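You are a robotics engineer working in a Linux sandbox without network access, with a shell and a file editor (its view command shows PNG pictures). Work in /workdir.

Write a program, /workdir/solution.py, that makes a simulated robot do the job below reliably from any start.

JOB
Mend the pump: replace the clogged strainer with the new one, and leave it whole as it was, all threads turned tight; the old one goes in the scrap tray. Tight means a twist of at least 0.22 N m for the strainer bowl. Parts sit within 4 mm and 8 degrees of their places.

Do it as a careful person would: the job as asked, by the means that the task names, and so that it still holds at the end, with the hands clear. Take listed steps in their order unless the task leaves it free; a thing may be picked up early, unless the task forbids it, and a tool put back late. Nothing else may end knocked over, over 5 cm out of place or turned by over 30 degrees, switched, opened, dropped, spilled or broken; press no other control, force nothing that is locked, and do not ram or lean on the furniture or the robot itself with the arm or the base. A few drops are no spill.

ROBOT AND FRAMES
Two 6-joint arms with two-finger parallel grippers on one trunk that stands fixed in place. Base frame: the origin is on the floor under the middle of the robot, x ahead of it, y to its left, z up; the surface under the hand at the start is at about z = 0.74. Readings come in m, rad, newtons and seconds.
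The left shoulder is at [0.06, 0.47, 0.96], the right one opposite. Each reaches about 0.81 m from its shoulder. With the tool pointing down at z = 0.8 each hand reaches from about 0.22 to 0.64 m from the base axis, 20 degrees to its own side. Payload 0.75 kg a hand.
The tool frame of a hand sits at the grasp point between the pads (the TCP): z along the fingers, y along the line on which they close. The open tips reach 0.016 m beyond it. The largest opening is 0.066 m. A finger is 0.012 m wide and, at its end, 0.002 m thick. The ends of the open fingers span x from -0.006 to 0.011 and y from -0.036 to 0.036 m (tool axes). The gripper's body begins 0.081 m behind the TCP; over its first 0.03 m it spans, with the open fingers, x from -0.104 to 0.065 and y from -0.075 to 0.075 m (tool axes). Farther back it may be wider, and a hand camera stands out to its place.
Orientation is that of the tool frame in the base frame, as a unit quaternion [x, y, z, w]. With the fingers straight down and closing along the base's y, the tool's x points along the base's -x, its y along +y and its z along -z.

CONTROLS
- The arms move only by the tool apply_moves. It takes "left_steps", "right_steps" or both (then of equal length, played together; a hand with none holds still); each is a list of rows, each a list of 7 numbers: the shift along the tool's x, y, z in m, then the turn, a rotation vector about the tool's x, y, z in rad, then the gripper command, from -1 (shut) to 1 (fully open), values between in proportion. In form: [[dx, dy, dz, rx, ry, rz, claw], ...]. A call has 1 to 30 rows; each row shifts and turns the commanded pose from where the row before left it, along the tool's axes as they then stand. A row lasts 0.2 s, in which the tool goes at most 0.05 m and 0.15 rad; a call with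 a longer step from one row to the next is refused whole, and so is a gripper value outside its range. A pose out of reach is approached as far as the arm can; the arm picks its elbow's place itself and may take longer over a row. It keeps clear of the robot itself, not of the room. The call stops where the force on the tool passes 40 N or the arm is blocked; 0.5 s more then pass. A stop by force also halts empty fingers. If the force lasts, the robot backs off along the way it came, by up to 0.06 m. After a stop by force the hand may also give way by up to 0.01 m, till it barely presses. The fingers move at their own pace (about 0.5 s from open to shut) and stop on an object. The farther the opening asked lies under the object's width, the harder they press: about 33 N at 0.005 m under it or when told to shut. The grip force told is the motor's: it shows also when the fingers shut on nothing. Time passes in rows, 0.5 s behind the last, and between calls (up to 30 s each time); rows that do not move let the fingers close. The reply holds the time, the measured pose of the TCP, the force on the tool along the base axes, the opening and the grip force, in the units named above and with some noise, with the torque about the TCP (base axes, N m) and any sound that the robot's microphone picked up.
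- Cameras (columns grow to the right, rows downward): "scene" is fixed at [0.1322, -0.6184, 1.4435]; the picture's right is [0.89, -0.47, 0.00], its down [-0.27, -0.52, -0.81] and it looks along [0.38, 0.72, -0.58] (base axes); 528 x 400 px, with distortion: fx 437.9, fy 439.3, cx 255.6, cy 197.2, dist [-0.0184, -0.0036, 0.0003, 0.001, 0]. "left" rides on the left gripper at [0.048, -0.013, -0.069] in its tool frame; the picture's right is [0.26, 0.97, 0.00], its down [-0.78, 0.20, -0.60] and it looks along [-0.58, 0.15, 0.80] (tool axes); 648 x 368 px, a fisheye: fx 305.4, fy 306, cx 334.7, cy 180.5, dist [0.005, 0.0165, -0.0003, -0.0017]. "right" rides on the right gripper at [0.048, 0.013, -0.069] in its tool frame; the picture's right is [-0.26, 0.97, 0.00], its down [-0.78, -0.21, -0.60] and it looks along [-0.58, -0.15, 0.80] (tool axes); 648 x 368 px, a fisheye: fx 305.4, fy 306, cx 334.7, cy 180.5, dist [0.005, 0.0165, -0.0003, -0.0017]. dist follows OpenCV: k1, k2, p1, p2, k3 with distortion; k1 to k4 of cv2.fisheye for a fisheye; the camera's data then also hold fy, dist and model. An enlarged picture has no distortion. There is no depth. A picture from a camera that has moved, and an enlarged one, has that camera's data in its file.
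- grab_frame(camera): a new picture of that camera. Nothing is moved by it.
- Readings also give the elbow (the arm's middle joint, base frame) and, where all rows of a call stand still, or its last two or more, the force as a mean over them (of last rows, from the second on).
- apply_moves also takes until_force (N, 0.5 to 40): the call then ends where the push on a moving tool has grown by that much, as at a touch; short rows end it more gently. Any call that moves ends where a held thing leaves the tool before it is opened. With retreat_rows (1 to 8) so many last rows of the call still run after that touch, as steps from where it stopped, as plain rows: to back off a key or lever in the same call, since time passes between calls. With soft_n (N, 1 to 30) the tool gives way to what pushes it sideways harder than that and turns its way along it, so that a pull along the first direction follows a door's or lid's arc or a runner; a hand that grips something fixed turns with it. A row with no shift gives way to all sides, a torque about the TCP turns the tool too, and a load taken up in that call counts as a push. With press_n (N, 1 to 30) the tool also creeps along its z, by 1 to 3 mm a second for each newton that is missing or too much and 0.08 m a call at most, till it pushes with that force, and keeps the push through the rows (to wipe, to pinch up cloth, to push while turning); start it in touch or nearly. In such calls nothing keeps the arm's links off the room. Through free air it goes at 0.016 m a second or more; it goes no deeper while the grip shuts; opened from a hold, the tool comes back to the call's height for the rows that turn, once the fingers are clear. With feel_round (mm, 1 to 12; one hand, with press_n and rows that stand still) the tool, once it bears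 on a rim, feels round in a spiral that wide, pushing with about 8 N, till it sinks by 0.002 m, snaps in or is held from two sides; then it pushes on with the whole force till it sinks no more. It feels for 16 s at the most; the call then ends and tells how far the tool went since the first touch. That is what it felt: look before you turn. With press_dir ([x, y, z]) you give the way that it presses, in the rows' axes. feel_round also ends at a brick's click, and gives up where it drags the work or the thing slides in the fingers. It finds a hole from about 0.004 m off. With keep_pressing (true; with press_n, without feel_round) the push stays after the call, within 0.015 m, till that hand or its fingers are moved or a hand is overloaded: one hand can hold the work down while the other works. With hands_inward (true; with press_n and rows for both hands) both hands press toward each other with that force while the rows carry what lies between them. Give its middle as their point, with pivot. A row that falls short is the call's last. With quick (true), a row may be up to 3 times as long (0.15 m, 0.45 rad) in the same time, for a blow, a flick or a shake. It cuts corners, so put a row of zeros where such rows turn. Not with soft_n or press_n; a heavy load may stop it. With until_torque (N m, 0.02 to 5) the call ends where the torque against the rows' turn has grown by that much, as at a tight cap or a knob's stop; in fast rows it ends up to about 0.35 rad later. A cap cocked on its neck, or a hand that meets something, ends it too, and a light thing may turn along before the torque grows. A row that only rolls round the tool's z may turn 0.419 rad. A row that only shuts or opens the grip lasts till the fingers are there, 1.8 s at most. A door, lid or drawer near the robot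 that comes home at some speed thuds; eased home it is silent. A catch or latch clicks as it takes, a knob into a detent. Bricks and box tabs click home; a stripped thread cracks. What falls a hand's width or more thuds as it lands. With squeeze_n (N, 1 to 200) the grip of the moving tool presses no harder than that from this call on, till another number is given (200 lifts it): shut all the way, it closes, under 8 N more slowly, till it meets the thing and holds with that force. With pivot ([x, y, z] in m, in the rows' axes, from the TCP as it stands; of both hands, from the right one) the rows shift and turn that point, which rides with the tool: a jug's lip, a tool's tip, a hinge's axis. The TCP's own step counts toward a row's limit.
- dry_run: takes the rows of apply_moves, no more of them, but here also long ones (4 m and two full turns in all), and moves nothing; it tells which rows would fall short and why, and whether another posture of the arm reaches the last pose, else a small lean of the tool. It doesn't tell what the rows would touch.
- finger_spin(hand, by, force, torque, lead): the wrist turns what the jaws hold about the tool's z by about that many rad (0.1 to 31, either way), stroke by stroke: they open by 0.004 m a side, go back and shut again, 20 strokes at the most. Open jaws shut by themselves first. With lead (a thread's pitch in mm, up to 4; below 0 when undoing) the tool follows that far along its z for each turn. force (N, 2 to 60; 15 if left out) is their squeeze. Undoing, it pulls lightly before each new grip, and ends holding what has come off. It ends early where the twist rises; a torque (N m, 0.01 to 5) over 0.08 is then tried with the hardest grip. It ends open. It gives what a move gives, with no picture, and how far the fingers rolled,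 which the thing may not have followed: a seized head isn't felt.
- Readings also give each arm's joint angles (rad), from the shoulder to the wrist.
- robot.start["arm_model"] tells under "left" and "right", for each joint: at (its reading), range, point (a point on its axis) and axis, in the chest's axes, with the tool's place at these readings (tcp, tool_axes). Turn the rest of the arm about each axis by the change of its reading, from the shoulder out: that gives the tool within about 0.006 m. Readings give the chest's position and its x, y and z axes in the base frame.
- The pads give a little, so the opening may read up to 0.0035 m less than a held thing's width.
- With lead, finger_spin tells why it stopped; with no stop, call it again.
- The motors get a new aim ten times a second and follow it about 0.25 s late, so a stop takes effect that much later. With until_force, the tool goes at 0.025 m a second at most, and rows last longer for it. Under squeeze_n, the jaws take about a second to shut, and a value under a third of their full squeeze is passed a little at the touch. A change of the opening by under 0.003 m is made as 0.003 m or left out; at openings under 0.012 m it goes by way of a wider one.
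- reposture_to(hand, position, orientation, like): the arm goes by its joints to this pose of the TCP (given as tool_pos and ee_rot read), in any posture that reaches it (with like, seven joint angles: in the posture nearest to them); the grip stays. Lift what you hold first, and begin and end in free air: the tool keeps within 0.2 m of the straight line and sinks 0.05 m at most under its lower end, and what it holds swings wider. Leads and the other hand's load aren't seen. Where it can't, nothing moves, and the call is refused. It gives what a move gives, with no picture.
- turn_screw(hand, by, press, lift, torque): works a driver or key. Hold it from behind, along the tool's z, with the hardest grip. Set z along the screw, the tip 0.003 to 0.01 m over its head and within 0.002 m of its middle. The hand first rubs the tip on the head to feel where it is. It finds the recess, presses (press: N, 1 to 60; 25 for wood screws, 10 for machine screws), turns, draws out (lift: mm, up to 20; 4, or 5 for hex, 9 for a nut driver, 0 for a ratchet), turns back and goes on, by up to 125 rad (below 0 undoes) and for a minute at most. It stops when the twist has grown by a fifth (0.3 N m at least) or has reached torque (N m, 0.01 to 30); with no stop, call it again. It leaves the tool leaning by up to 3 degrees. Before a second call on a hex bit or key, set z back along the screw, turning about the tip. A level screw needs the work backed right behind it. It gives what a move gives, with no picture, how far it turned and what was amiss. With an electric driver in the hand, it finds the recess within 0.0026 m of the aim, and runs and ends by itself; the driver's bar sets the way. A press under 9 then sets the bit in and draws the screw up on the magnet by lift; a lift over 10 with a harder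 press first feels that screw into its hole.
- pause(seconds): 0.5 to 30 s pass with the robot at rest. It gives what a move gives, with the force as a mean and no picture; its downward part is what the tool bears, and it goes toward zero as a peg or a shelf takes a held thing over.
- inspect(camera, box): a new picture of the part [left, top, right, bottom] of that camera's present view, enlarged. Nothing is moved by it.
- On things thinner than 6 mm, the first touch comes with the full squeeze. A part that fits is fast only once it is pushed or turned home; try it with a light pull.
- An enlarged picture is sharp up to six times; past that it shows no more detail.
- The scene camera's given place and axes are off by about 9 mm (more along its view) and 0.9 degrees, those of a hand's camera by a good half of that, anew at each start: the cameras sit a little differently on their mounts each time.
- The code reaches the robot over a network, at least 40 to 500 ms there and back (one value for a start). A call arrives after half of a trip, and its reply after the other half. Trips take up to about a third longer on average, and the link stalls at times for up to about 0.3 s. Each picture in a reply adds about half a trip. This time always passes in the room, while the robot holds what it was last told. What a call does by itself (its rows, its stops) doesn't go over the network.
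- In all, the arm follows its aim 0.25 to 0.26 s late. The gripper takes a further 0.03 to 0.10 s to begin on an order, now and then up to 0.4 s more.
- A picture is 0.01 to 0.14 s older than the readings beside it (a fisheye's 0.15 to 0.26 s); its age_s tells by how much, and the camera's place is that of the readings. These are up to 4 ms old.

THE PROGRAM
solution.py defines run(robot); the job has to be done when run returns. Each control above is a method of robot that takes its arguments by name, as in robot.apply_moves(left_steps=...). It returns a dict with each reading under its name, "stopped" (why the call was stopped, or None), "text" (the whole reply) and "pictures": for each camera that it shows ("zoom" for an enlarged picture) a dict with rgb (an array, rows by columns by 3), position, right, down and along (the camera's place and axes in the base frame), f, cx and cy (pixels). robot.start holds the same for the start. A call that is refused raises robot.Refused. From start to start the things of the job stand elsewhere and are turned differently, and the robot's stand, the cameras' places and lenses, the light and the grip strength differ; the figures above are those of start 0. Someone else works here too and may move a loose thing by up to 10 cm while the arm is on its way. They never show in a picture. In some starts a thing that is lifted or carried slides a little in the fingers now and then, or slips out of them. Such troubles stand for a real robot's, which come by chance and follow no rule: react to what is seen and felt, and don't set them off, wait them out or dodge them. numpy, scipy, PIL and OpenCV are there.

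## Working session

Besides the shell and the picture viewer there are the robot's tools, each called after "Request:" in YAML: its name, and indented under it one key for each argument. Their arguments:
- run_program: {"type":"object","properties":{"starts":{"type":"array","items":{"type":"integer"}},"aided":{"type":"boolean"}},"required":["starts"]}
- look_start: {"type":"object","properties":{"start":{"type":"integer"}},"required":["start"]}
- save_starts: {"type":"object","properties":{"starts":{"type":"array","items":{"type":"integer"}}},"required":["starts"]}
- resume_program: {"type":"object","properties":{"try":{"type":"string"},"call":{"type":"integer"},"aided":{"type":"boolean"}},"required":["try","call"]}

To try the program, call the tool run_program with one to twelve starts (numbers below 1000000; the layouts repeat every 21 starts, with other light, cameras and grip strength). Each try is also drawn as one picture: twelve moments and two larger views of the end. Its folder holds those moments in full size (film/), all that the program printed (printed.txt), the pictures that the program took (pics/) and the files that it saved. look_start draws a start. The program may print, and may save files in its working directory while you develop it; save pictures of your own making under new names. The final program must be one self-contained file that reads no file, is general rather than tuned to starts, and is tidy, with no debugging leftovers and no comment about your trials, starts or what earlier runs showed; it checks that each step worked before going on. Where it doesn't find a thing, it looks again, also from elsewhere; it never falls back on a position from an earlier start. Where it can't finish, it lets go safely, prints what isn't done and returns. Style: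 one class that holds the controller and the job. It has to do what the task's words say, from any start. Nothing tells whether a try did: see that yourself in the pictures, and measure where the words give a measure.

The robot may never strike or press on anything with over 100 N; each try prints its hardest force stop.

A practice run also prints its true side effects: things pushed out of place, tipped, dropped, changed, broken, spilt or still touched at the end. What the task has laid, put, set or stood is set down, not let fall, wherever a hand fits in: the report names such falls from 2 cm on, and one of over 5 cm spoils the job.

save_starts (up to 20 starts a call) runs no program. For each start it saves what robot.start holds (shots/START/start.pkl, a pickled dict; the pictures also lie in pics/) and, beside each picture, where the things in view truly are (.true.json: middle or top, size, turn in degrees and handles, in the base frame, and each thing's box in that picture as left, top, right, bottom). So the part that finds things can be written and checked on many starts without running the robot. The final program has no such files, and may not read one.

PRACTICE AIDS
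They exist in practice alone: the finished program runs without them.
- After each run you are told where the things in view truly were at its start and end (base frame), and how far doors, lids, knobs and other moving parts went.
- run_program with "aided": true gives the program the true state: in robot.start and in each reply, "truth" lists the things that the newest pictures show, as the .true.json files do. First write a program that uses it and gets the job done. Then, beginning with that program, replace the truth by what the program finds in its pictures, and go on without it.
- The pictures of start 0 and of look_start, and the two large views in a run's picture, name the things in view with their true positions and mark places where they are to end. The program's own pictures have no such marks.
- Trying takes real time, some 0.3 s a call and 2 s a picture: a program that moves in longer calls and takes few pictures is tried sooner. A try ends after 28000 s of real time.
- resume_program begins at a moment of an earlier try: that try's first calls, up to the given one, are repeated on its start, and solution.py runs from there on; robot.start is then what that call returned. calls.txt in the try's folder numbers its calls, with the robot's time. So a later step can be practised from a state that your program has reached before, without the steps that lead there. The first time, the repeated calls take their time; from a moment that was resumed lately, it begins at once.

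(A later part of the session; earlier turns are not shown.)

```bash
cd /workdir && cat src/20_pictures.py src/30_bench.py src/31_map.py
```

```text
    # ---- pictures

    @staticmethod
    def given(picture):
        return frame(picture['position'], turn(rotvec(np.c_[picture['right'], picture['down'], picture['along']])))

    def look(self, hand, box=WIDE):
        self.state.update(self.robot.pause(seconds=0.5))
        self.check_grip()
        picture = self.robot.inspect(camera=hand, box=[int(round(edge)) for edge in box])['pictures']['zoom']
        view = SimpleNamespace(hand=hand, rgb=picture['rgb'], f=picture['f'], middle=np.array([picture['cx'], picture['cy']]),
                               given=self.given(picture), reading=self.joints(hand) - self.offsets[hand],
                               width=self.state[hand + '_opening'], load=self.load(hand), cache={})
        return self.pose_view(view)

    def pose_view(self, view):
        hand = view.hand
        view.q = self.inverse(hand, view.given @ np.linalg.inv(self.mount[hand]), view.reading)
        view.tool = self.forward(hand, view.q + self.offsets[hand])[0]
        view.camera = view.tool @ self.camera[hand]
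        return view

    def look_at(self, hand, name, pose, margin):
        """An enlarged picture of a part and a margin round it."""
        lens, part = self.robot.start['pictures'][hand], PARTS[name]
        ends = apply(np.linalg.inv(self.tool(hand) @ self.camera[hand]) @ pose, [(0, 0, 0), (0, 0, -part.height)])
        pixels = [lens['cx'], lens['cy']] + lens['f'] * np.arccos(unit(ends)[:, 2:]) * unit(ends[:, :2])
        radii = lens['f'] * (part.radius + margin) / np.linalg.norm(ends, axis=1, keepdims=True)
        low, high, size = (pixels - radii).min(0), (pixels + radii).max(0), np.array(lens['rgb'].shape[1::-1])
        half = np.clip((high - low).max() / 2, 40, size[1] / 2)
        middle = np.clip((low + high) / 2, half, size - half)
        return self.look(hand, np.r_[middle - half, middle + half])

    @staticmethod
    def project(view, points):
        local = apply(np.linalg.inv(view.camera), points)
        return local[..., :2] / np.maximum(local[..., 2:], 1e-3) * view.f + view.middle

    def sample(self, view, image, points):
        """Values of a picture-sized image at a two-dimensional array of points; zero outside the picture."""
        return cv2.remap(image, self.project(view, points).astype(np.float32), None, cv2.INTER_LINEAR)

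    # ---- calibration

    def survey(self, hand):
        """Pictures of the bench from postures that turn every joint."""
        side, views = SIDE[hand], []
        for x, y, height, yaw, pitch, roll in [
                (0.30, 0.12, 0.34, -0.3, 0.0, 0.0), (0.27, 0.06, 0.29, 0.2, -0.35, 0.0), (0.38, 0.12, 0.28, 0.5, 0.0, 0.0),
                (0.44, 0.20, 0.29, -0.2, 0.35, 0.0), (0.40, 0.16, 0.27, -0.9, 0.0, 0.0), (0.30, 0.10, 0.26, -0.5, -0.1, 0.3),
                (0.28, 0.22, 0.26, -0.4, 0.45, 0.0), (0.27, 0.24, 0.36, -0.5, -0.3, 0.0), (0.40, 0.32, 0.34, -1.0, 0.0, 0.0),
                (0.33, 0.30, 0.30, -0.3, 0.0, -0.3), (0.32, 0.20, 0.26, 0.2, 0.0, 0.0), (0.32, 0.20, 0.32, -0.5, -0.2, 0.0)]:
            self.travel(hand, downward([x, y * side, self.table + height], yaw * side, pitch, roll * side))
            views.append(self.look(hand))
        return views

    @staticmethod
    def matches(views):
        """Rows of (view, other view, ray, other ray) for features that two pictures share."""
        sift, matcher = cv2.SIFT_create(1200, contrastThreshold=0.015, enable_precise_upscale=True), cv2.BFMatcher()
        features, pairs = [], []
        for view in views:
            points, codes = sift.detectAndCompute(cv2.cvtColor(view.rgb, cv2.COLOR_RGB2GRAY), None)
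            flat = (cv2.KeyPoint_convert(points) - view.middle) / view.f
            features.append((unit(np.c_[flat, np.ones(len(flat))]), np.sqrt(codes / codes.sum(1, keepdims=True))))
        for i, (rays, codes) in enumerate(features):
            for j, (other_rays, other_codes) in enumerate(features[:i]):
                found = [(rays[a.queryIdx], other_rays[a.trainIdx]) for a, b in matcher.knnMatch(codes, other_codes, k=2)
                         if a.distance < 0.75 * b.distance]
                if len(found) >= 15:
                    pairs += [(i, j, *u, *v) for u, v in found if np.linalg.norm(u - v) > 0.01]
        return np.array(pairs)

    def calibrate(self, hand, views):
        """Find the joint offsets and the camera mount that make the matched rays of all pictures meet."""
        mounts = np.array([np.linalg.inv(self.forward(hand, view.reading)[0]) @ view.given for view in views])
        mount = self.mount[hand] = frame(np.median(mounts[:, :3, 3], axis=0), Rotation.from_matrix(mounts[:, :3, :3]).mean().as_matrix())
        angles = [self.pose_view(view).q for view in views]
        pairs = self.matches(views)
        if len(pairs) < 300:
            raise RuntimeError(f'the {hand} camera sees too little to be calibrated')
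        i, j = pairs[:, :2].astype(int).T
        spread = np.array([0.03, 0.003, 0.01, 0.06, 0.04, 0.06] + [0.004] * 3 + [0.008] * 3)
        drift = self.forward(hand, angles[-1])[1][:3] * spread[:6] / 0.005

        def misses(x):
            x = x * spread
            cameras = np.array([self.forward(hand, q + x[:6])[0] for q in angles]) @ mount @ frame(x[6:9], turn(x[9:]))
            a = np.einsum('nij,nj->ni', cameras[i, :3, :3], pairs[:, 2:5])
            b = np.einsum('nij,nj->ni', cameras[j, :3, :3], pairs[:, 5:8])
            base = cameras[i, :3, 3] - cameras[j, :3, 3]
            across_a, across_b = np.cross(base, a), np.cross(base, b)
            return (across_a * b).sum(1) / np.sqrt((across_a ** 2 + across_b ** 2).sum(1))

        x = np.zeros(12)
        for scale in np.repeat([0.02, 0.008, 0.003, 0.0015, 0.001], 3):
            weight = 1 / (1 + (misses(x) / scale) ** 2) / (6 * scale)
            x = least_squares(lambda y: np.r_[misses(y) * weight, drift @ y[:6], y], x, max_nfev=3).x
        if np.sum(np.abs(misses(x)) < 0.002) < max(400, 0.15 * len(pairs)):
            raise RuntimeError(f'the pictures of the {hand} camera do not agree with each other')
        x *= spread
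        self.offsets[hand], self.camera[hand] = x[:6], mount @ frame(x[6:9], turn(x[9:]))
        for view in views:
            self.pose_view(view)

    # ---- the bench

    def tint(self, rgb, colour):
        """How well each pixel fits a named colour, from 0 to 1."""
        red, green, blue = np.moveaxis(np.log(rgb.astype(np.float32) + 6), -1, 0)
        light = np.maximum(red, np.maximum(green, blue))
        grey = ramp(light - np.minimum(red, np.minimum(green, blue)), 0.45, 0.25)
        if colour == 'red':
            return ramp(red - green, 0.55, 0.8) * ramp(blue - green, 0.35, 0.15)
        if colour == 'purple':
            return ramp(red - green, 0.1, 0.3) * ramp(blue - green, 0.05, 0.2)
        if colour == 'teal':
            return ramp(np.minimum(green, blue) - red, 0.1, 0.3)
        if colour == 'white':
            return grey * ramp(light, 4.5, 5.0)
        if colour == 'grey':
            return np.maximum(grey, ramp(light, 3.8, 3.3))
        return ramp(np.hypot(red - green - self.table_tint[0], blue - green - self.table_tint[1]), 0.36, 0.22)

    def tinted(self, view, colour):
        if colour not in view.cache:
            view.cache[colour] = self.tint(view.rgb, colour).astype(np.float32)
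        return view.cache[colour]

    def flatten(self, view, height, grid=GRID):
        """The picture laid on a level plane over the bench, and where that is neither outside it nor hidden by the hand."""
        points = np.dstack([grid, np.full(grid.shape[:2], self.table + height)])
        free = self.unhidden(view).copy()
        for *centre, radius in view.load:
            centre = apply(view.tool, centre)
            size = 1.4 * radius * view.f / np.linalg.norm(centre - view.camera[:3, 3])
            cv2.circle(free, self.project(view, centre).clip(-9000, 9000).astype(int).tolist(), int(size), 0, -1)
        return self.sample(view, cv2.GaussianBlur(view.rgb, (0, 0), 0.7), points), self.sample(view, free, points) > 0.99

    def unhidden(self, view):
        """Mask of the pixels that the hand's own fingers leave free."""
        if 'free' not in view.cache:
            free = np.ones(view.rgb.shape[:2], np.float32)
            for side in (1, -1):
                corners = [(x, side * (view.width / 2 + y), z) for x, y, z in FINGER]
                pixels = self.project(view, apply(view.tool, corners))
                cv2.fillConvexPoly(free, cv2.convexHull(pixels.clip(-9000, 9000).astype(np.int32)), 0)
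            view.cache['free'] = free
        return view.cache['free']

    def colour_share(self, views, colour, height, grid=GRID):
        flat = [self.flatten(view, height, grid) for view in views]
        return sum(self.tint(image, colour) * valid for image, valid in flat) / (sum(valid * 1.0 for _, valid in flat) + 0.5)

    def top_score(self, views, name, height, grid=GRID):
        """How well the pictures show the round top of a part at each cell of a level plane over the bench."""
        part, cell = PARTS[name], grid[1, 0, 0] - grid[0, 0, 0]
        span = np.arange(-int(part.radius / cell) - 2, int(part.radius / cell) + 3) * cell
        offset = span[:, None] + 1j * span
        circle = sum(np.exp(-((abs(offset) - r) / cell) ** 2) / r for r in (part.radius, part.hole) if r)
        circle = circle * np.exp(2j * np.angle(offset)) / circle.sum()
        face = (abs(offset) > part.hole) & (abs(offset) < part.radius)
        total, seen = 0, 0
        for view in views:
            image, valid = self.flatten(view, height, grid)
            light = np.sqrt(image.astype(np.float32) + 10)
            slope = cv2.Sobel(light, -1, 0, 1) + 1j * cv2.Sobel(light, -1, 1, 0)
            edges = (slope ** 2).sum(2) / ((abs(slope) ** 2).sum(2) + 25)
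            outline = cv2.filter2D(edges.real, -1, circle.real) + cv2.filter2D(edges.imag, -1, circle.imag)
            plain = self.tint(image, part.colour) * (1 - abs(edges) * (name == BOWL))
            score = np.sqrt(np.maximum(outline * cv2.filter2D(plain, -1, face / face.sum()), 0))
            valid = cv2.erode(valid.astype(np.uint8), face.astype(np.uint8))
            total, seen = total + valid * cv2.dilate(score, np.ones((3, 3))), seen + valid
        return cv2.GaussianBlur(total / (seen + 0.05 * len(views)), (0, 0), 0.7)

    def best_top(self, views, name, heights, grid=GRID):
        """The likeliest place of a part's top and its score."""
        scores = np.array([self.top_score(views, name, height, grid) for height in heights])
        level, *cell = np.unravel_index(scores.argmax(), scores.shape)
        return np.r_[grid[tuple(cell)], self.table + heights[level]], scores.max()

    @staticmethod
    def on_map(values, points):
        """Values of a map of the bench under an array of points."""
        cells = np.clip(np.round((points[..., :2] - GRID[0, 0]) / CELL).astype(int), 0, np.array(values.shape) - 1)
        return values[cells[..., 0], cells[..., 1]]

    def top_view(self, views):
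        """The bench from straight above, as most pictures show it."""
        images, valid = (np.array(column) for column in zip(*[self.flatten(view, 0) for view in views]))
        ordered = np.sort(np.where(valid[..., None], images, 255), axis=0)
        return np.take_along_axis(ordered, (valid.sum(0) // 2).clip(0, len(views) - 1)[None, ..., None], axis=0)[0]

    def pump_guesses(self, views, image):
        """Poses of the pump, best first: a round cap with the purple body behind it, squared to the edge of the base."""
        caps, purple = self.top_score(views, BOWL, PARTS[BOWL].top), self.colour_share(views, 'purple', 0.08)
        peaks = np.where(caps == cv2.dilate(caps, np.ones((25, 25))), caps, 0)
        body = [(x, y, 0) for x in np.arange(0.06, 0.13, 0.01) for y in np.arange(-0.03, 0.24, 0.01)]
        base = [(x, y, 0) for x in np.arange(0.03, 0.11, CELL) for y in np.arange(0.07, 0.24, CELL)]
        light = cv2.GaussianBlur(image[..., 1].astype(np.float32), (0, 0), 1.5)
        edges = (cv2.Sobel(light, -1, 0, 1) + 1j * cv2.Sobel(light, -1, 1, 0)) ** 2
        guesses = []
        for cell in zip(*np.unravel_index(np.argsort(-peaks, axis=None)[:20], peaks.shape)):
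            poses = [frame([*GRID[cell], self.table], turn(UP * yaw)) for yaw in np.arange(-1.6, 1.6, 0.03)]
            shares = [self.on_map(purple, apply(pose, body)).mean() for pose in poses]
            pose = poses[np.argmax(shares)]
            skew = np.angle(self.on_map(edges, apply(pose, base)).sum() * complex(pose[0, 0], -pose[1, 0]) ** 2) / 2
            guesses.append((max(shares) * caps[cell], spun(pose, np.clip(skew, -0.25, 0.25))))
        return [pose for _, pose in sorted(guesses, key=lambda guess: -guess[0])]

    def map_bare(self, image):
        """Mark the bench's bare cells: of its colour, free of edges, and joined to the strip in front of the pump."""
        front = apply(self.pump, [(x, y, 0) for x in np.arange(-0.14, -0.06, 0.01) for y in np.arange(-0.1, 0.1, 0.01)])
        front = front[front[:, 0] > PLATFORM[1][0]]
        red, green, blue = (self.on_map(channel, front) for channel in np.moveaxis(np.log(image + 6.0), -1, 0))
        self.table_tint = np.median(red - green), np.median(blue - green)
        light = cv2.GaussianBlur(np.log(image[..., 1] + 6.0), (0, 0), 1.0)
        smooth = np.hypot(cv2.Sobel(light, -1, 0, 1), cv2.Sobel(light, -1, 1, 0)) < 0.45
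        smooth &= light < np.log(cv2.medianBlur(np.ascontiguousarray(image[..., 1]), 71) + 6.0) + 0.22
        labels = cv2.connectedComponents((smooth & (self.tint(image, 'bench') > 0.5)).astype(np.uint8), connectivity=4)[1]
        bare = labels == 1 + np.bincount(self.on_map(labels, front), minlength=2)[1:].argmax()
        self.bare = cv2.morphologyEx(bare.astype(np.uint8), cv2.MORPH_CLOSE, np.ones((13, 13))) > 0

    def map_tray(self, views):
        """Mark the tray's cells: the largest patch that is red both at the height of its floor and at that of its rim."""
        red = np.minimum(*[self.colour_share(views, 'red', height) for height in (TRAY_FLOOR, TRAY_RIM)]) > 0.4
        labels = cv2.connectedComponents(cv2.morphologyEx(red.astype(np.uint8), cv2.MORPH_CLOSE, np.ones((5, 5))))[1]
        tray = labels == 1 + np.bincount(labels.ravel(), minlength=2)[1:].argmax()
        if self.room(tray).max() < 0.04:
            return False
        self.tray = tray
        return True

    @staticmethod
    def room(cells):
        return cv2.distanceTransform(np.pad(cells, 1).astype(np.uint8), cv2.DIST_L2, 5)[1:-1, 1:-1] * CELL

    @staticmethod
    def patch(point, reach, cell):
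        span = np.arange(-reach, reach + cell / 2, cell)
        return np.stack(np.meshgrid(point[0] + span, point[1] + span, indexing='ij'), axis=-1)
```

```bash
cd /workdir && cat src/40_fit.py src/41_lying.py src/50_plan.py
```

```text
    # ---- outlines

    @staticmethod
    def outline(view, name, pose):
        """Points and tangents, in the part's own frame, of the edges that it shows to a camera."""
        eye = apply(np.linalg.inv(pose), view.camera[:3, 3])
        facing, away = np.arctan2(eye[1], eye[0]), np.hypot(*eye[:2])
        points, tangents = [], []
        for depth, radius, arc in PARTS[name].rims:
            limit = np.arccos(min(radius / away, 0.8))
            low, high = {'all': (0, 2 * np.pi), 'near': (-limit, limit), 'far': (limit, 2 * np.pi - limit)}[arc]
            for angle in facing + np.arange(low + 0.05, high, 0.12):
                points.append((radius * np.cos(angle), radius * np.sin(angle), -depth))
                tangents.append((-np.sin(angle), np.cos(angle), 0))
        for first, last, radius in PARTS[name].walls:
            for angle in facing + np.array([-1, 1]) * np.arccos(min(radius / away, 0.95)):
                for depth in np.linspace(first, last, 12):
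                    points.append((radius * np.cos(angle), radius * np.sin(angle), -depth))
                    tangents.append(UP)
        points, tangents = np.array(points), np.array(tangents)
        return points, tangents

    def trace(self, view, name, pose):
        """The outline's points that no finger hides, with their pixels and their normals in the picture."""
        points, tangents = self.outline(view, name, pose)
        shown = self.sample(view, self.unhidden(view), apply(pose, points)[None])[0] > 0.99
        if shown.sum() < 20:
            shown[:] = True
        points, tangents = points[shown], tangents[shown]
        pixels = self.project(view, apply(pose, points))
        along = unit(self.project(view, apply(pose, points + 1e-4 * tangents)) - pixels)
        return points, pixels, along[:, ::-1] * [-1, 1]

    @staticmethod
    def edge_strength(view, pixels, normals, blur):
        """From 0 to 1: how clearly the picture has an edge across these normals at a two-dimensional array of pixels."""
        blur = round(max(blur, 1.0), 1)
        if blur not in view.cache:
            image = cv2.GaussianBlur(np.sqrt(view.rgb.astype(np.float32) + 10), (0, 0), blur)
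            view.cache[blur] = [cv2.Sobel(image, -1, dx, 1 - dx, scale=2 * blur) for dx in (1, 0)]
        gx, gy = (cv2.remap(slope, pixels.astype(np.float32), None, cv2.INTER_LINEAR) for slope in view.cache[blur])
        across = np.linalg.norm(gx * normals[..., :1] + gy * normals[..., 1:], axis=-1)
        along = np.linalg.norm(gy * normals[..., :1] - gx * normals[..., 1:], axis=-1)
        strength = np.maximum(across - 1.5 * along, 0)
        return strength / (strength + 4)

    def face_colour(self, view, name, poses):
        """The share of the part's own colour on its top face, for each of an array of poses."""
        part = PARTS[name]
        ring = [np.exp(1j * angle) * (part.hole + share * (part.radius - part.hole)) for angle in np.arange(16) * np.pi / 8 for share in (0.3, 0.8)]
        points = np.c_[np.real(ring), np.imag(ring), np.zeros(32), np.ones(32)] @ poses[:, :3].transpose(0, 2, 1)
        shown = self.sample(view, self.unhidden(view), points)
        return (self.sample(view, self.tinted(view, part.colour), points) * shown).sum(1) / (shown.sum(1) + 1)

    def fit(self, view, name, pose, reach, spread):
        """Fit a part to a picture: try shifts and tilts within `reach` in its own frame, then pull it onto the edges.

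        Returns its pose and, as a measure of trust, the share of its outline that lies on edges times that of its colour."""
        scale = view.f / np.linalg.norm(pose[:3, 3] - view.camera[:3, 3])
        steps = [0.001, 0.001, 0.002, 0.015, 0.015]
        axes = [np.arange(-round(r / step), round(r / step) + 1) * step for r, step in zip(reach, steps)]
        changes = np.stack(np.meshgrid(*axes), axis=-1).reshape(-1, 5)
        poses = np.tile(np.eye(4), (len(changes), 1, 1))
        poses[:, :3, 3], poses[:, :3, :3] = changes[:, :3], Rotation.from_rotvec(np.pad(changes[:, 3:], ((0, 0), (0, 1)))).as_matrix()
        poses = pose @ poses
        points, _, normals = self.trace(view, name, pose)
        pixels = self.project(view, np.c_[points, np.ones(len(points))] @ poses[:, :3].transpose(0, 2, 1))
        score = self.edge_strength(view, pixels, normals, 0.0005 * scale).mean(1) * (0.5 + self.face_colour(view, name, poses))
        x = changes[np.argmax(score * np.exp(-0.01 * ((changes / spread) ** 2).sum(1)))]

        def placed(change):
            return pose @ frame(change[:3], turn([*change[3:], 0]))

        def misses(change):
            return ((self.project(view, apply(placed(change), points)) - marks) * normals).sum(1) / scale

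        offsets = np.linspace(-1, 1, 41)[:, None]
        for span in (0.001, 0.0007, 0.0005):
            points, pixels, normals = self.trace(view, name, placed(x))
            strength = self.edge_strength(view, pixels + offsets[..., None] * span * scale * normals, normals, 0.00018 * scale)
            strength[1:-1] *= (strength[1:-1] >= strength[2:]) & (strength[1:-1] >= strength[:-2])
            strength[[0, -1]] = 0
            best = (strength * np.exp(-offsets ** 2)).argmax(0)
            marks, weight = pixels + offsets[best] * span * scale * normals, strength[best, np.arange(len(best))]
            for _ in range(3):
                trust = weight / (1 + (misses(x) / (0.4 * span)) ** 2) / 0.0006
                x = least_squares(lambda y: np.r_[misses(y) * trust, y / spread], x, x_scale=spread, max_nfev=3).x
        return placed(x), np.mean((weight > 0.2) & (np.abs(misses(x)) < 0.0003)), self.face_colour(view, name, placed(x)[None])[0]

    def flank_score(self, view, name, poses, blur):
        """How well a picture shows a part from its side, for each of an array of poses, and the share of it in sight."""
        part = PARTS[name]
        eye = np.einsum('nji,nj->ni', poses[:, :3, :3], view.camera[:3, 3] - poses[:, :3, 3])

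        def place(marks, swing=0.0, slide=0.0):
            angle, depth, radius = np.transpose(marks)
            ring = radius * np.exp(1j * (np.arctan2(eye[:, 1:2], eye[:, :1]) + angle + swing))
            return np.dstack(np.broadcast_arrays(ring.real, ring.imag, slide - depth, 1)) @ poses[:, :3].transpose(0, 2, 1)

        def edges(marks, blur, **along):
            pixels = self.project(view, place(marks))
            normals = unit(self.project(view, place(marks, **along)) - pixels)[..., ::-1] * [-1, 1]
            return self.edge_strength(view, pixels, normals, blur).mean(1)

        def share(marks, colour):
            return self.sample(view, self.tinted(view, colour), place(marks)).mean(1)

        walls = [(depth, radius) for first, last, radius in part.walls for depth in np.linspace(first, last, 8)[1:-1]]
        sides, face = ([(angle, *wall) for wall in walls for angle in (-spread, spread)] for spread in (1.5, 0.5))
        bands = [(angle, *band) for band in part.bands for angle in np.linspace(-1.0, 1.0, 5)]
        beside = [(angle, depth, part.radius + 0.008) for depth in np.linspace(-0.01, part.height + 0.01, 5) for angle in (-1.5, 1.5)]
        beside += [(angle, depth, part.radius) for depth in (-0.018, part.height + 0.018) for angle in (-1, 0, 1)]
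        inside = 3 * edges(face, 1.0, swing=0.01) if name == SPRING else np.minimum(share(face, part.colour) + 0.1, 0.6) / 0.6
        outside = np.minimum(share(beside, 'bench') + share(beside, 'red') + 0.1, 0.9) / 0.9
        score = np.sqrt(edges(sides, blur, slide=1e-4) * edges(bands, blur, swing=0.01) * inside * outside)
        return score, self.sample(view, self.unhidden(view), place(sides + bands)).mean(1)

    def best_lying(self, views, name, point, reach):
        """The likeliest pose of a part that lies on the bench or in the tray round a point, and its score."""
        def judge(cells, headings, blur):
            middles = np.c_[cells, self.table + PARTS[name].radius + TRAY_FLOOR * self.on_map(self.tray, cells)]
            best = []
            for heading in headings:
                poses = np.tile(lying(name, np.zeros(3), heading), (len(cells), 1, 1))
                poses[:, :3, 3] += middles
                scores, shown = np.swapaxes([self.flank_score(view, name, poses, blur) for view in views], 0, 1)
                scores = (scores * (shown > 0.9)).sum(0) / np.maximum((shown > 0.9).sum(0), 2)
                best += [(scores[i], cells[i], heading, poses[i]) for i in np.argsort(-scores)[:2]]
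            return sorted(best, key=lambda entry: -entry[0])

        cells = self.patch(point, reach, 0.003).reshape(-1, 2)
        cells = cells[self.distance(np.c_[cells, np.full(len(cells), self.table + 0.01)], self.obstacles(name)) > 0.005]
        cells = cells[self.colour_share(views, 'bench', PARTS[name].radius, cells[None])[0] < 0.9 + 0.2 * (name == BOWL)]
        rough = judge(cells, np.arange(0, np.pi * (2 if name == BOWL else 1), 0.13), 2.0)[:8]
        score, _, _, pose = max((judge(self.patch(cell, 0.005, 0.001).reshape(-1, 2), heading + np.arange(-0.12, 0.13, 0.03), 1.0)[0]
                                 for _, cell, heading, _ in rough), key=lambda entry: entry[0])
        return pose, score

    # ---- planning

    def obstacles(self, without=None):
        """Boxes (pose, low corner, high corner) round all that stands on the bench but one part."""
        boxes = [(np.eye(4), *PLATFORM)]
        if self.pump is not None:
            boxes += [(self.pump, *box) for box in PUMP]
            boxes.append((self.pump @ frame(LEAFLET_FOOT, turn([0, LEAFLET_LEAN, 0])), *LEAFLET))
            if without not in self.fitted:
                radius = max([0.008] + [PARTS[name].radius for name in self.fitted])
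                top = max([ROD_TOP] + [PARTS[name].top for name in self.fitted])
                boxes.append((self.pump, (-radius, -radius, 0), (radius, radius, top)))
        if self.tray is not None:
            middle, size, angle = cv2.minAreaRect(GRID[self.tray].astype(np.float32))
            for quarter in range(4):
                x, y = np.roll(size, quarter) / 2
                boxes.append((spun(frame([*middle, self.table]), np.radians(angle + 90 * quarter)), (x - 0.003, -y, 0), (x, y, TRAY_RIM)))
        for name, pose in self.where.items():
            if name != without:
                part = PARTS[name]
                boxes.append((pose, (-part.radius, -part.radius, -part.height), (part.radius, part.radius, 0)))
        return boxes

    @staticmethod
    def distance(points, boxes):
        """How far each of an array of points is from the nearest box."""
        nearest = np.inf
        for pose, low, high in boxes:
            local = apply(np.linalg.inv(pose), points)
            nearest = np.minimum(nearest, np.linalg.norm(local - np.clip(local, low, high), axis=-1))
        return nearest

    def load(self, hand):
        """Balls, in the tool frame, that enclose what a hand holds."""
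        if not self.held or self.held.hand != hand:
            return []
        part = PARTS[self.held.name]
        return [(*apply(self.held.grip, UP * -depth), part.radius) for depth in np.linspace(0, max(part.height - part.radius, 0), 7)]

    def forearm(self, hand, tools):
        """The wrist and the direction from it to the elbow."""
        wrist = tools[..., :3, 3] - WRIST * tools[..., :3, 2]
        half = (self.shoulder(hand) - wrist) / 2
        rise = np.sqrt(np.maximum(LINK ** 2 - (half ** 2).sum(-1, keepdims=True), 0))
        return wrist, unit(half + rise * unit(np.cross(half, np.cross(UP, half))))

    def clearance(self, hand, tools, width, boxes, load=()):
        """The smallest gap that the hand, its load and the forearm leave, for an array of tool poses."""
        balls = np.array([(x, side * (width / 2 + y), z, r) for x, y, z, r in FINGER_BALLS for side in (1, -1)] + HAND_BALLS + list(load))
        wrist, direction = self.forearm(hand, tools)
        centres = np.concatenate([balls[:, :3] @ tools[..., :3, :3].swapaxes(-1, -2) + tools[..., None, :3, 3],
                                  wrist[..., None, :] + np.arange(1, 5)[:, None] * 0.06 * direction[..., None, :]], axis=-2)
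        radii = np.r_[balls[:, 3], [0.045] * 4]
        floor = centres[..., 2] - self.table + np.where(np.arange(len(radii)) < 4, 0.035, 0.008)
        return (np.minimum(floor, self.distance(centres, boxes)) - radii).min(-1)

    def stance(self, hand, pose, grip, name=None, least=0.004, veer=0.0):
        """The roomiest tool pose that has the frame `grip` at `pose`, turned about the axis of that; None if all are cramped."""
        tools = np.array([spun(pose, yaw) @ np.linalg.inv(grip) for yaw in np.arange(36) * np.pi / 18])
        swept = np.array([tools, raised(tools, 0.045), tools @ frame(UP * -0.045)]) if name else tools[None]
        wrist, direction = self.forearm(hand, swept)
        bend = np.arccos(-(direction * swept[..., :3, 2]).sum(-1))
        heading = (tools[:, 1, 1] - 1j * tools[:, 0, 1]) / ((wrist[0] - self.shoulder(hand)) @ [1, 1j, 0])
        gap = self.clearance(hand, swept, MAX_OPENING, self.obstacles(name)).min(0)
        usable = ((self.stretch(hand, swept) < REACH) & (bend > 0.35) & (bend < 2.1)).all(0) & (abs(np.angle(heading)) < 2.3) & (gap > least)
        score = np.minimum(gap, 0.025) - 0.004 * abs(np.angle(heading * np.exp(-1j * veer)))
        return tools[np.where(usable, score, -1).argmax()] if usable.any() else None

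    @staticmethod
    def grip_frame(name, pitch):
        """Where a part lies in the tool frame when it is taken with the fingers that far from its axis."""
        return np.linalg.inv(downward(UP * -PARTS[name].depth, 0.0, pitch))

    def holds(self, name, poses):
        """The hands and pitches with which a part can be taken or put at one of some poses, the simplest first."""
        for least, pitch, hand in product(GAPS, PITCHES, sorted(SIDE, key=lambda hand: hand != self.main)):
            if any(self.stance(hand, pose, self.grip_frame(name, pitch), name, least) is not None for pose in poses):
                yield hand, pitch

    def free_spot(self, name, holds):
        """A bare place on the bench, well away from other parts, where a part can stand and be reached in all of some holds."""
        part, bare = PARTS[name], self.bare & ~self.tray
        cells, room = GRID[::8, ::8].reshape(-1, 2), self.room(bare)[::8, ::8].ravel()
        others = [self.pump] + [pose for other, pose in self.where.items() if other != name]
        apart = np.min([np.linalg.norm(cells - pose[:2, 3], axis=1) for pose in others], axis=0)
        score = np.minimum(room, 0.08) + np.minimum(apart, 0.11) - 0.15 * np.linalg.norm(cells - self.pump[:2, 3], axis=1)
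        if name not in (OLD, NEW):
            score += 0.1 * SIDE[self.main] * cells[:, 1]
        usable = (room > part.radius + 0.022) & (apart > 0.055) & ((cells - self.pump[:2, 3]) @ self.pump[:2, 0] < 0.08)
        for hand, pitch in holds:
            usable &= np.linalg.norm(cells - self.shoulder(hand)[:2], axis=1) < REACH + WRIST * np.sin(pitch)
        for least, cell in product(GAPS, cells[usable][np.argsort(-score[usable])]):
            pose = frame([*cell, self.table + part.height])
            if all(self.stance(hand, pose, self.grip_frame(name, pitch), name, least + 0.003) is not None for hand, pitch in holds):
                return pose
        return None

    def tray_spots(self):
        """Poses of the old strainer standing in the tray, from its middle outward."""
        cells, room = GRID[::4, ::4].reshape(-1, 2), self.room(self.tray)[::4, ::4].ravel()
        return [frame([*cells[i], self.table + TRAY_FLOOR + PARTS[OLD].height]) for i in np.argsort(-room)[:(room > 0.034).sum()]]

    def within_reach(self, hand, tool, margin=0.0):
        """A tool pose drawn level toward the shoulder as far as the arm's length demands."""
        away = tool[:3, 3] - WRIST * tool[:3, 2] - self.shoulder(hand)
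        excess = np.hypot(*away[:2]) - np.sqrt(max((REACH - margin) ** 2 - away[2] ** 2, 0.01))
        return frame(-max(excess, 0) * unit(away * [1, 1, 0])) @ tool

    def route(self, hand, start, goal):
        """A joint path from a posture to a pose that passes over everything on the bench."""
        here, boxes, width, load = self.forward(hand, start)[0], self.obstacles(), self.width[hand], self.load(hand)
        if load:
            width = 2 * PARTS[self.held.name].radius
        ends = self.clearance(hand, np.array([here, goal]), width, boxes, load)
        best, best_gap = None, -np.inf
        for height in min(here[2, 3], goal[2, 3]) + np.arange(0, 0.33, 0.04):
            for margin in (0.0, 0.07, 0.14):
                vias = [self.within_reach(hand, raised(tool, max(height - tool[2, 3], 0)), margin) for tool in (here, goal)]
                corners = [start] + [self.posture(hand, tool) for tool in (*vias, goal)]
                if max(q[4] for q in corners[1:3]) > 2.15:
                    continue
                path = [start]
                for a, b in zip(corners, corners[1:]):
                    count = int(abs(b - a) @ [20, 20, 16, 9, 9, 9]) + 1
                    path += list(np.linspace(a, b, count + 1)[1:])
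                tools = np.array([self.forward(hand, q)[0] for q in path])
                wanted = np.min([0.035 + 0 * tools[:, 0, 0]] + [end - 0.003 + 0.15 * np.linalg.norm((tools - tool)[:, :2, 3], axis=1)
                                                                for end, tool in zip(ends, (here, goal))], axis=0)
                gaps = self.clearance(hand, tools, width, boxes, load)
                if (gaps >= wanted).all():
                    return path
                if gaps[gaps < wanted].min() > best_gap:
                    best, best_gap = path, gaps[gaps < wanted].min()
        if best_gap < min(0.004, *ends - 0.003):
            raise RuntimeError(f'the {hand} hand finds no clear way')
        return best

    def travel(self, hand, goal):
        """Go to a pose by a clear way, after sending the other arm home."""
        if self.busy not in (None, hand):
            self.go_home(self.busy)
        self.busy = hand
        self.follow(hand, self.route(hand, self.joints(hand), goal))

    def go_home(self, hand):
        self.travel(hand, downward([0.26, 0.47 * SIDE[hand], self.table + 0.36]))
        self.busy = None
```

```bash
cd /workdir && cat src/55_find.py src/60_hands.py src/70_job.py
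```

```text
    # ---- finding things

    def nearer(self, pose):
        return min(SIDE, key=lambda hand: np.linalg.norm(self.shoulder(hand) - pose[:3, 3]))

    def overview(self, hand, point, veer):
        """A wide picture of the bench round a point, from above and from the side that `veer` asks for."""
        for pitch, distance in product(PITCHES, (0.22, 0.28, 0.34)):
            sight = np.linalg.inv(downward(np.zeros(3), 0.0, pitch) @ frame([0.25 * distance, 0, -distance]))
            tool = self.stance(hand, frame(point), sight, least=0.04, veer=veer)
            if tool is not None:
                self.travel(hand, tool)
                return self.look(hand)
        raise RuntimeError(f'the {hand} hand finds no place to look from')

    def locate(self, name, hand):
        """Look for a loose part that stands on the bench, round the place where it was last."""
        part, last, views = PARTS[name], self.where[name][:3, 3], []
        heights = [part.height] + [part.height + PEG_BOARD] * (name == NEW)
        for veer in (0.0, 0.8, -0.8):
            views.append(self.overview(hand, last, veer))
            top, score = self.best_top(views, name, heights, self.patch(last, 0.14, 0.001))
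            if score > 0.45:
                self.where[name] = frame(top)
                return
        raise RuntimeError(f'the {name} is not to be seen')

    def locate_tray(self, hand):
        last, views = np.r_[GRID[self.tray].mean(0), self.table], []
        for veer in (0.8, -0.8, 0.0):
            views.append(self.overview(hand, last, veer))
            if len(views) > 1 and self.map_tray(views):
                return
        raise RuntimeError('the scrap tray is not to be seen')

    def measure(self, hand, name, guess, reach=0.012):
        """The exact pose of a part that lies before the fingers."""
        view = self.look_at(hand, name, guess, reach)
        pose, edges, colour = self.fit(view, name, guess, [reach, reach, 0.008, 0, 0], np.array([0.01, 0.01, 0.004, 0.002, 0.002]))
        if edges < 0.45 or colour < 0.3:
            raise RuntimeError(f'the {name} is not where it should be')
        return pose

    def measure_grip(self):
        """Measure how the held part lies in the fingers, since it may have slid; return its pose."""
        held = self.held
        view = self.look_at(held.hand, held.name, self.tool(held.hand) @ held.grip, 0.014)
        guess = view.tool @ frame(held.grip[:3, 3] * [1, 0, 1], held.grip[:3, :3])
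        fits = []
        for slide, tilt in [(0, 0), (0.013, 0), (0.007, 0.2), (0.007, -0.2)]:
            start = raised(guess, -slide) @ frame(np.zeros(3), turn([0, tilt, 0]))
            fits.append(self.fit(view, held.name, start, [0.005, 0.003, 0.008, 0, 0.09], np.array([0.004, 0.002, 0.005, 0.01, 0.05])))
            if fits[-1][1] > 0.8:
                break
        pose, edges, _ = max(fits, key=lambda fit: fit[1] + 0.1 * (fit is fits[0]))
        if edges < 0.35:
            raise RuntimeError(f'the {held.name} cannot be made out in the fingers')
        held.grip = np.linalg.inv(view.tool) @ pose
        return pose

    def shows(self, view, colour, spot, radius, height):
        """Whether all that a picture shows of a round patch has the given colour."""
        grid = self.patch(spot[:3, 3], radius, CELL)
        image, valid = self.flatten(view, height, grid)
        valid &= np.linalg.norm(grid - spot[:2, 3], axis=-1) < radius
        return (self.tint(image, colour)[valid] < 0.3).sum() <= 0.1 * valid.sum()

    # ---- handling

    def check_grip(self):
        held = self.held
        if held and self.state[held.hand + '_opening'] < 2 * PARTS[held.name].radius - 0.008:
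            self.where[held.name], self.held = self.tool(held.hand) @ held.grip, None
            raise RuntimeError(f'the {held.name} slipped out of the fingers')

    def close_on(self, hand, name, pose):
        part = PARTS[name]
        self.set_width(hand, 0.0, part.squeeze)
        if abs(self.state[hand + '_opening'] - 2 * part.radius + 0.001) > 0.004:
            self.set_width(hand, MAX_OPENING)
            raise RuntimeError(f'the fingers missed the {name}')
        return np.linalg.inv(self.tool(hand)) @ pose

    def let_go(self, hand):
        self.held = None
        self.set_width(hand, MAX_OPENING)

    def hover(self, hand, name, tool):
        """The pose from which a part is measured before it is taken with the pose `tool`."""
        return self.within_reach(hand, tool @ frame(UP * -(PARTS[name].depth + 0.032)), -0.004)

    def reach_for(self, hand, name, pose, pitch):
        """Measure a part from close by and put the open fingers round it; return its pose."""
        grip = np.linalg.inv(self.grip_frame(name, pitch))
        self.travel(hand, self.hover(hand, name, pose @ grip))
        pose = self.measure(hand, name, pose)
        self.move(hand, pose @ grip @ frame(UP * -(PARTS[name].depth + 0.022)), pose @ grip, step=0.007)
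        self.settle(hand, pose @ grip)
        return pose

    def facing(self, hand, name, pose, pitch):
        """A part's pose, turned about its axis to suit the roomiest stance of a hand."""
        tool = self.stance(hand, pose, self.grip_frame(name, pitch), name)
        if tool is None:
            raise RuntimeError(f'the {hand} hand has no room for the {name}')
        return tool @ self.grip_frame(name, pitch)

    def pick(self, name, hand, pitch):
        pose = self.reach_for(hand, name, self.facing(hand, name, self.where[name], pitch), pitch)
        self.where[name] = pose
        self.held = SimpleNamespace(name=name, hand=hand, pitch=pitch, grip=self.close_on(hand, name, pose))
        del self.where[name]
        self.move(hand, raised(self.tool(hand), 0.045), step=0.008)

    def put(self, spot, ground):
        """Stand the held part on a spot, if that shows the ground expected there; tell whether it did."""
        held = self.held
        hand, name, part = held.hand, held.name, PARTS[held.name]
        spot = self.facing(hand, name, spot, held.pitch)
        self.travel(hand, self.within_reach(hand, raised(spot, 0.045) @ np.linalg.inv(held.grip)))
        if not self.shows(self.look(hand), ground, spot, part.radius + 0.012, spot[2, 3] - part.height - self.table):
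            return False
        self.measure_grip()
        tool = spot @ np.linalg.inv(held.grip)
        self.move(hand, raised(tool, 0.012), step=0.008)
        self.lower(hand, raised(tool, -0.002))
        self.where[name] = spot
        self.let_go(hand)
        self.move(hand, self.hover(hand, name, self.tool(hand)), step=0.007)
        self.where[name] = self.measure(hand, name, spot)
        return True

    def park(self, *holds):
        """Stand the held part on the bench, where it can be taken up again in any of some holds."""
        held = self.held
        for _ in range(5):
            spot = self.free_spot(held.name, [(held.hand, held.pitch), *holds])
            if spot is None:
                return False
            if self.put(spot, 'bench'):
                return True
            self.bare &= np.linalg.norm(GRID - spot[:2, 3], axis=-1) > 0.03
        return False

    def take(self, name, hold=None):
        """Take a loose part from the bench in the hold asked for, or else in the simplest that reaches it."""
        self.locate(name, hold[0] if hold else next(self.holds(name, [self.where[name]]), [self.nearer(self.where[name])])[0])
        options = list(self.holds(name, [self.where[name]]))
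        if not options:
            raise RuntimeError(f'neither hand can reach the {name}')
        self.pick(name, *(hold if hold in options else options[0]))

    def regrip(self, name, holds):
        """Get a part into the first of some holds that can be had, by way of the bench if need be."""
        for _ in range(3):
            if not self.held:
                self.take(name)
            if (self.held.hand, self.held.pitch) in holds:
                return
            hold = next((hold for hold in holds if self.park(hold)), None)
            if not hold:
                break
            self.take(name, hold)
        raise RuntimeError(f'the {name} could not be passed on')

    # ---- work on the rod

    def seat(self, name):
        """The pose of a part on the rod, facing the main arm; the bowl stands as high as it has been turned out."""
        top = apply(self.pump, UP * (PARTS[name].top + self.rise * (name == BOWL)))
        return spun(frame(top), self.bearing(self.main, top))

    def note_rod(self, name, pose):
        """Place the pump by a part that was measured on its rod."""
        if name != SPRING:
            self.pump[:3, 3] += (pose - self.seat(name))[:3, 3] * [1, 1, name != BOWL or self.rise == 0]

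    def headroom(self, name):
        """How far above its seat a part is clear of the rod and of the other parts on it."""
        stack = max([ROD_TOP] + [PARTS[other].top for other in self.fitted if other != name])
        return self.pump[2, 3] + stack + 0.013 + PARTS[name].height - self.seat(name)[2, 3]

    def leaning(self, pose):
        """The tool pose for the held part, tipped about the part's foot as far as the arm's length demands."""
        held = self.held
        foot = apply(pose, UP * -PARTS[held.name].height)
        axis = unit(np.cross(UP, self.shoulder(held.hand) - foot))
        tools = np.array([frame(foot, turn(axis * lean)) @ frame(-foot) @ pose @ np.linalg.inv(held.grip) for lean in np.arange(0, 0.3, 0.003)])
        return tools[np.argmax(self.stretch(held.hand, tools) < REACH)]

    def lift_off(self, pose):
        """Draw the held part, now at `pose`, straight up and off the rod."""
        name = self.held.name
        rise = self.seat(name)[2, 3] + self.headroom(name) - pose[2, 3]
        self.move(self.main, *[self.leaning(raised(pose, height)) for height in np.linspace(0, rise, 7)[1:]], step=0.006)

    def grip_fitted(self, name):
        """Close the main hand on the topmost part on the rod; return how that lies in the fingers."""
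        pose = self.reach_for(self.main, name, self.seat(name), 0.0)
        self.note_rod(name, pose)
        self.wound = 0.0
        return self.close_on(self.main, name, pose)

    def pull_off(self, name):
        grip = self.grip_fitted(name)
        if name == BOWL:
            grip = self.unscrew()
        self.held = SimpleNamespace(name=name, hand=self.main, pitch=0.0, grip=grip)
        self.fitted.remove(name)
        self.lift_off(self.tool(self.main) @ grip)

    def on_cap(self, angle, lift=0.0):
        """The tool pose that holds the bowl on its thread, with the wrist wound by an angle."""
        grip = self.held.grip if self.held else self.grip_frame(BOWL, 0.0)
        return spun(raised(self.seat(BOWL), lift), angle) @ np.linalg.inv(grip)

    def turn_bowl(self, angle, lift):
        """Turn the gripped bowl, after a fresh grip where the wrist is at its end; return the twist against the turn."""
        hand = self.main
        if abs(self.wound + angle) > STROKE / 2 + 0.001:
            self.let_go(hand)
            winding = np.linspace(self.wound, -np.sign(angle) * STROKE / 2, 4)
            self.move(hand, *map(self.on_cap, winding))
            self.close_on(hand, BOWL, self.seat(BOWL))
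            self.wound = winding[-1]
        self.wound += angle
        self.rise = np.clip(self.rise + angle * THREAD_LEAD, 0, THREAD_LENGTH)
        self.move(hand, self.on_cap(self.wound, lift))
        if self.state[hand + '_opening'] < 2 * PARTS[BOWL].radius - 0.004:
            raise RuntimeError('the fingers are working off the bowl')
        return -np.sign(angle) * self.state[hand + '_wrist_torque'][2]

    def unscrew(self):
        """Turn the gripped bowl out under a light pull until it follows the hand; return how it lies in the fingers."""
        hand = self.main
        for count in range(60):
            twist = self.turn_bowl(STROKE / 8, 0.002 * (self.rise > THREAD_LENGTH - 0.002))
            if self.rise >= THREAD_LENGTH or (count > 3 and twist > ENOUGH):
                self.move(hand, self.on_cap(self.wound, 0.009), step=0.002)
                if self.tool(hand)[2, 3] > self.on_cap(self.wound, 0.006)[2, 3]:
                    self.rise = THREAD_LENGTH
                    return self.grip_frame(BOWL, 0.0)
                self.move(hand, self.on_cap(self.wound))
                self.rise -= STROKE / 4 * THREAD_LEAD
        raise RuntimeError('the bowl does not come free')

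    def screw_down(self):
        """Turn the gripped bowl in, ever more gently, until it is tight or the fingers slide; return the highest twist."""
        twist = peak = turned = snug = 0.0
        while peak < TIGHT and snug < 0.7 and turned < 1.6 * THREAD_LENGTH / THREAD_LEAD:
            step = 0.03 if twist > SNUG else 0.2 if self.rise < 0.001 else STROKE / 8
            snug = snug + step if twist > SNUG else 0.0
            twist = self.turn_bowl(-step, -0.001)
            peak, turned = max(peak, twist), turned + step
        return peak

    def slide_on(self, name):
        """Lower the held part onto the rod; return its pose."""
        hand, seat, headroom = self.main, self.seat(name), self.headroom(name)
        self.travel(hand, self.leaning(raised(seat, headroom + 0.01)))
        self.measure_grip()
        self.move(hand, self.leaning(raised(seat, headroom - 0.005)), step=0.005)
        self.settle(hand, self.leaning(raised(seat, headroom - 0.005)))
        for height in np.linspace(headroom - 0.005, -0.002, int(headroom / 0.011) + 2)[1:]:
            if self.lower(hand, self.leaning(raised(seat, height))) > 0.006:
                break
        pose = self.measure_grip()
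        miss = pose[:3, 3] - seat[:3, 3]
        if np.hypot(*miss[:2]) > 0.004 or miss[2] > 0.005:
            self.lift_off(raised(seat, pose[2, 3] - seat[2, 3]))
            raise RuntimeError(f'the {name} did not go home on the rod')
        return pose

    # ---- the job

    def prepare(self):
        """Calibrate both arms and find the pump, the tray and the new strainer."""
        for hand in SIDE:
            self.anchor(hand)
        self.go_home('right')
        views = []
        for hand in SIDE:
            own = self.survey(hand)
            self.calibrate(hand, own)
            views += own
        image = self.top_view(views)
        self.pump = self.pump_guesses(views, image)[0]
        self.main = self.nearer(self.pump)
        self.map_bare(image)
        top, score = self.best_top(views, NEW, [PARTS[NEW].height, PARTS[NEW].height + PEG_BOARD])
        if score < 0.4 or not self.map_tray(views):
            raise RuntimeError('the new strainer or the scrap tray is not to be seen')
        self.where[NEW] = frame(top)

    def set_aside(self, name):
        if name in self.fitted:
            self.pull_off(name)
        if self.held and not self.park():
            raise RuntimeError(f'there is no room for the {name} on the bench')

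    def scrap(self, name):
        if name in self.fitted:
            self.pull_off(name)
        spots = self.tray_spots()
        self.regrip(name, list(islice(self.holds(name, spots), 4)))
        hand, grip = self.held.hand, self.grip_frame(name, self.held.pitch)
        spot = next(spot for least in GAPS for spot in spots if self.stance(hand, spot, grip, name, least) is not None)
        if not self.put(spot, 'red'):
            self.locate_tray(hand)
            raise RuntimeError('the scrap tray has been moved')

    def check_seat(self, name):
        """Let go of a part on the rod and see from above how far it stands over its seat."""
        hand = self.main
        self.let_go(hand)
        self.move(hand, self.hover(hand, name, self.tool(hand)), step=0.007)
        miss = (self.measure(hand, name, self.seat(name)) - self.seat(name))[:3, 3]
        if np.hypot(*miss[:2]) > 0.005:
            raise RuntimeError(f'the {name} does not sit right')
        return miss[2]

    def refit(self, name):
        if name in self.fitted:
            self.pull_off(name)
        self.regrip(name, [(self.main, 0.0)])
        self.slide_on(name)
        self.fitted.append(name)
        if name == BOWL:
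            self.wound = 0.0
            for _ in range(3):
                self.turn_bowl(-STROKE / 8, -0.002)
        if abs(self.check_seat(name)) > 0.005:
            raise RuntimeError(f'the {name} does not sit right')

    def tighten(self, name):
        self.grip_fitted(name)
        twist = self.screw_down()
        height = self.rise + self.check_seat(name)
        print(f'The bowl was turned with {twist:.2f} N m and stands {height * 1000:.1f} mm over its seat.')
        if height > 0.004:
            self.rise = min(height, THREAD_LENGTH)
            self.todo = [('refit', name)] + self.todo
            raise RuntimeError('the bowl has not run down its thread')
        if twist < ENOUGH:
            raise RuntimeError('the bowl is not tight')

    def back_off(self):
        """After a setback, bring the working hand into free air."""
        hand = self.busy
        if self.held:
            pose = self.tool(hand) @ self.held.grip
            on_rod = np.linalg.norm(pose[:2, 3] - self.pump[:2, 3]) < 0.02
            self.lift_off(pose) if on_rod else self.move(hand, self.within_reach(hand, raised(self.tool(hand), 0.03)))
        elif hand:
            self.set_width(hand, MAX_OPENING)
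            self.move(hand, self.within_reach(hand, self.tool(hand) @ frame(UP * -0.04)), step=0.01)

    def work(self):
        setbacks = 0
        while self.todo:
            step, name = self.todo[0]
            try:
                getattr(self, step)(name)
                self.todo, setbacks = self.todo[1:], 0
            except (RuntimeError, self.robot.Refused) as trouble:
                setbacks += 1
                if setbacks > 4:
                    raise
                print(f'Trying again: {trouble}.')
                self.back_off()
        self.go_home(self.main)

    def run(self):
        self.prepare()
        self.work()


def run(robot):
    PumpRepair(robot).run()
```

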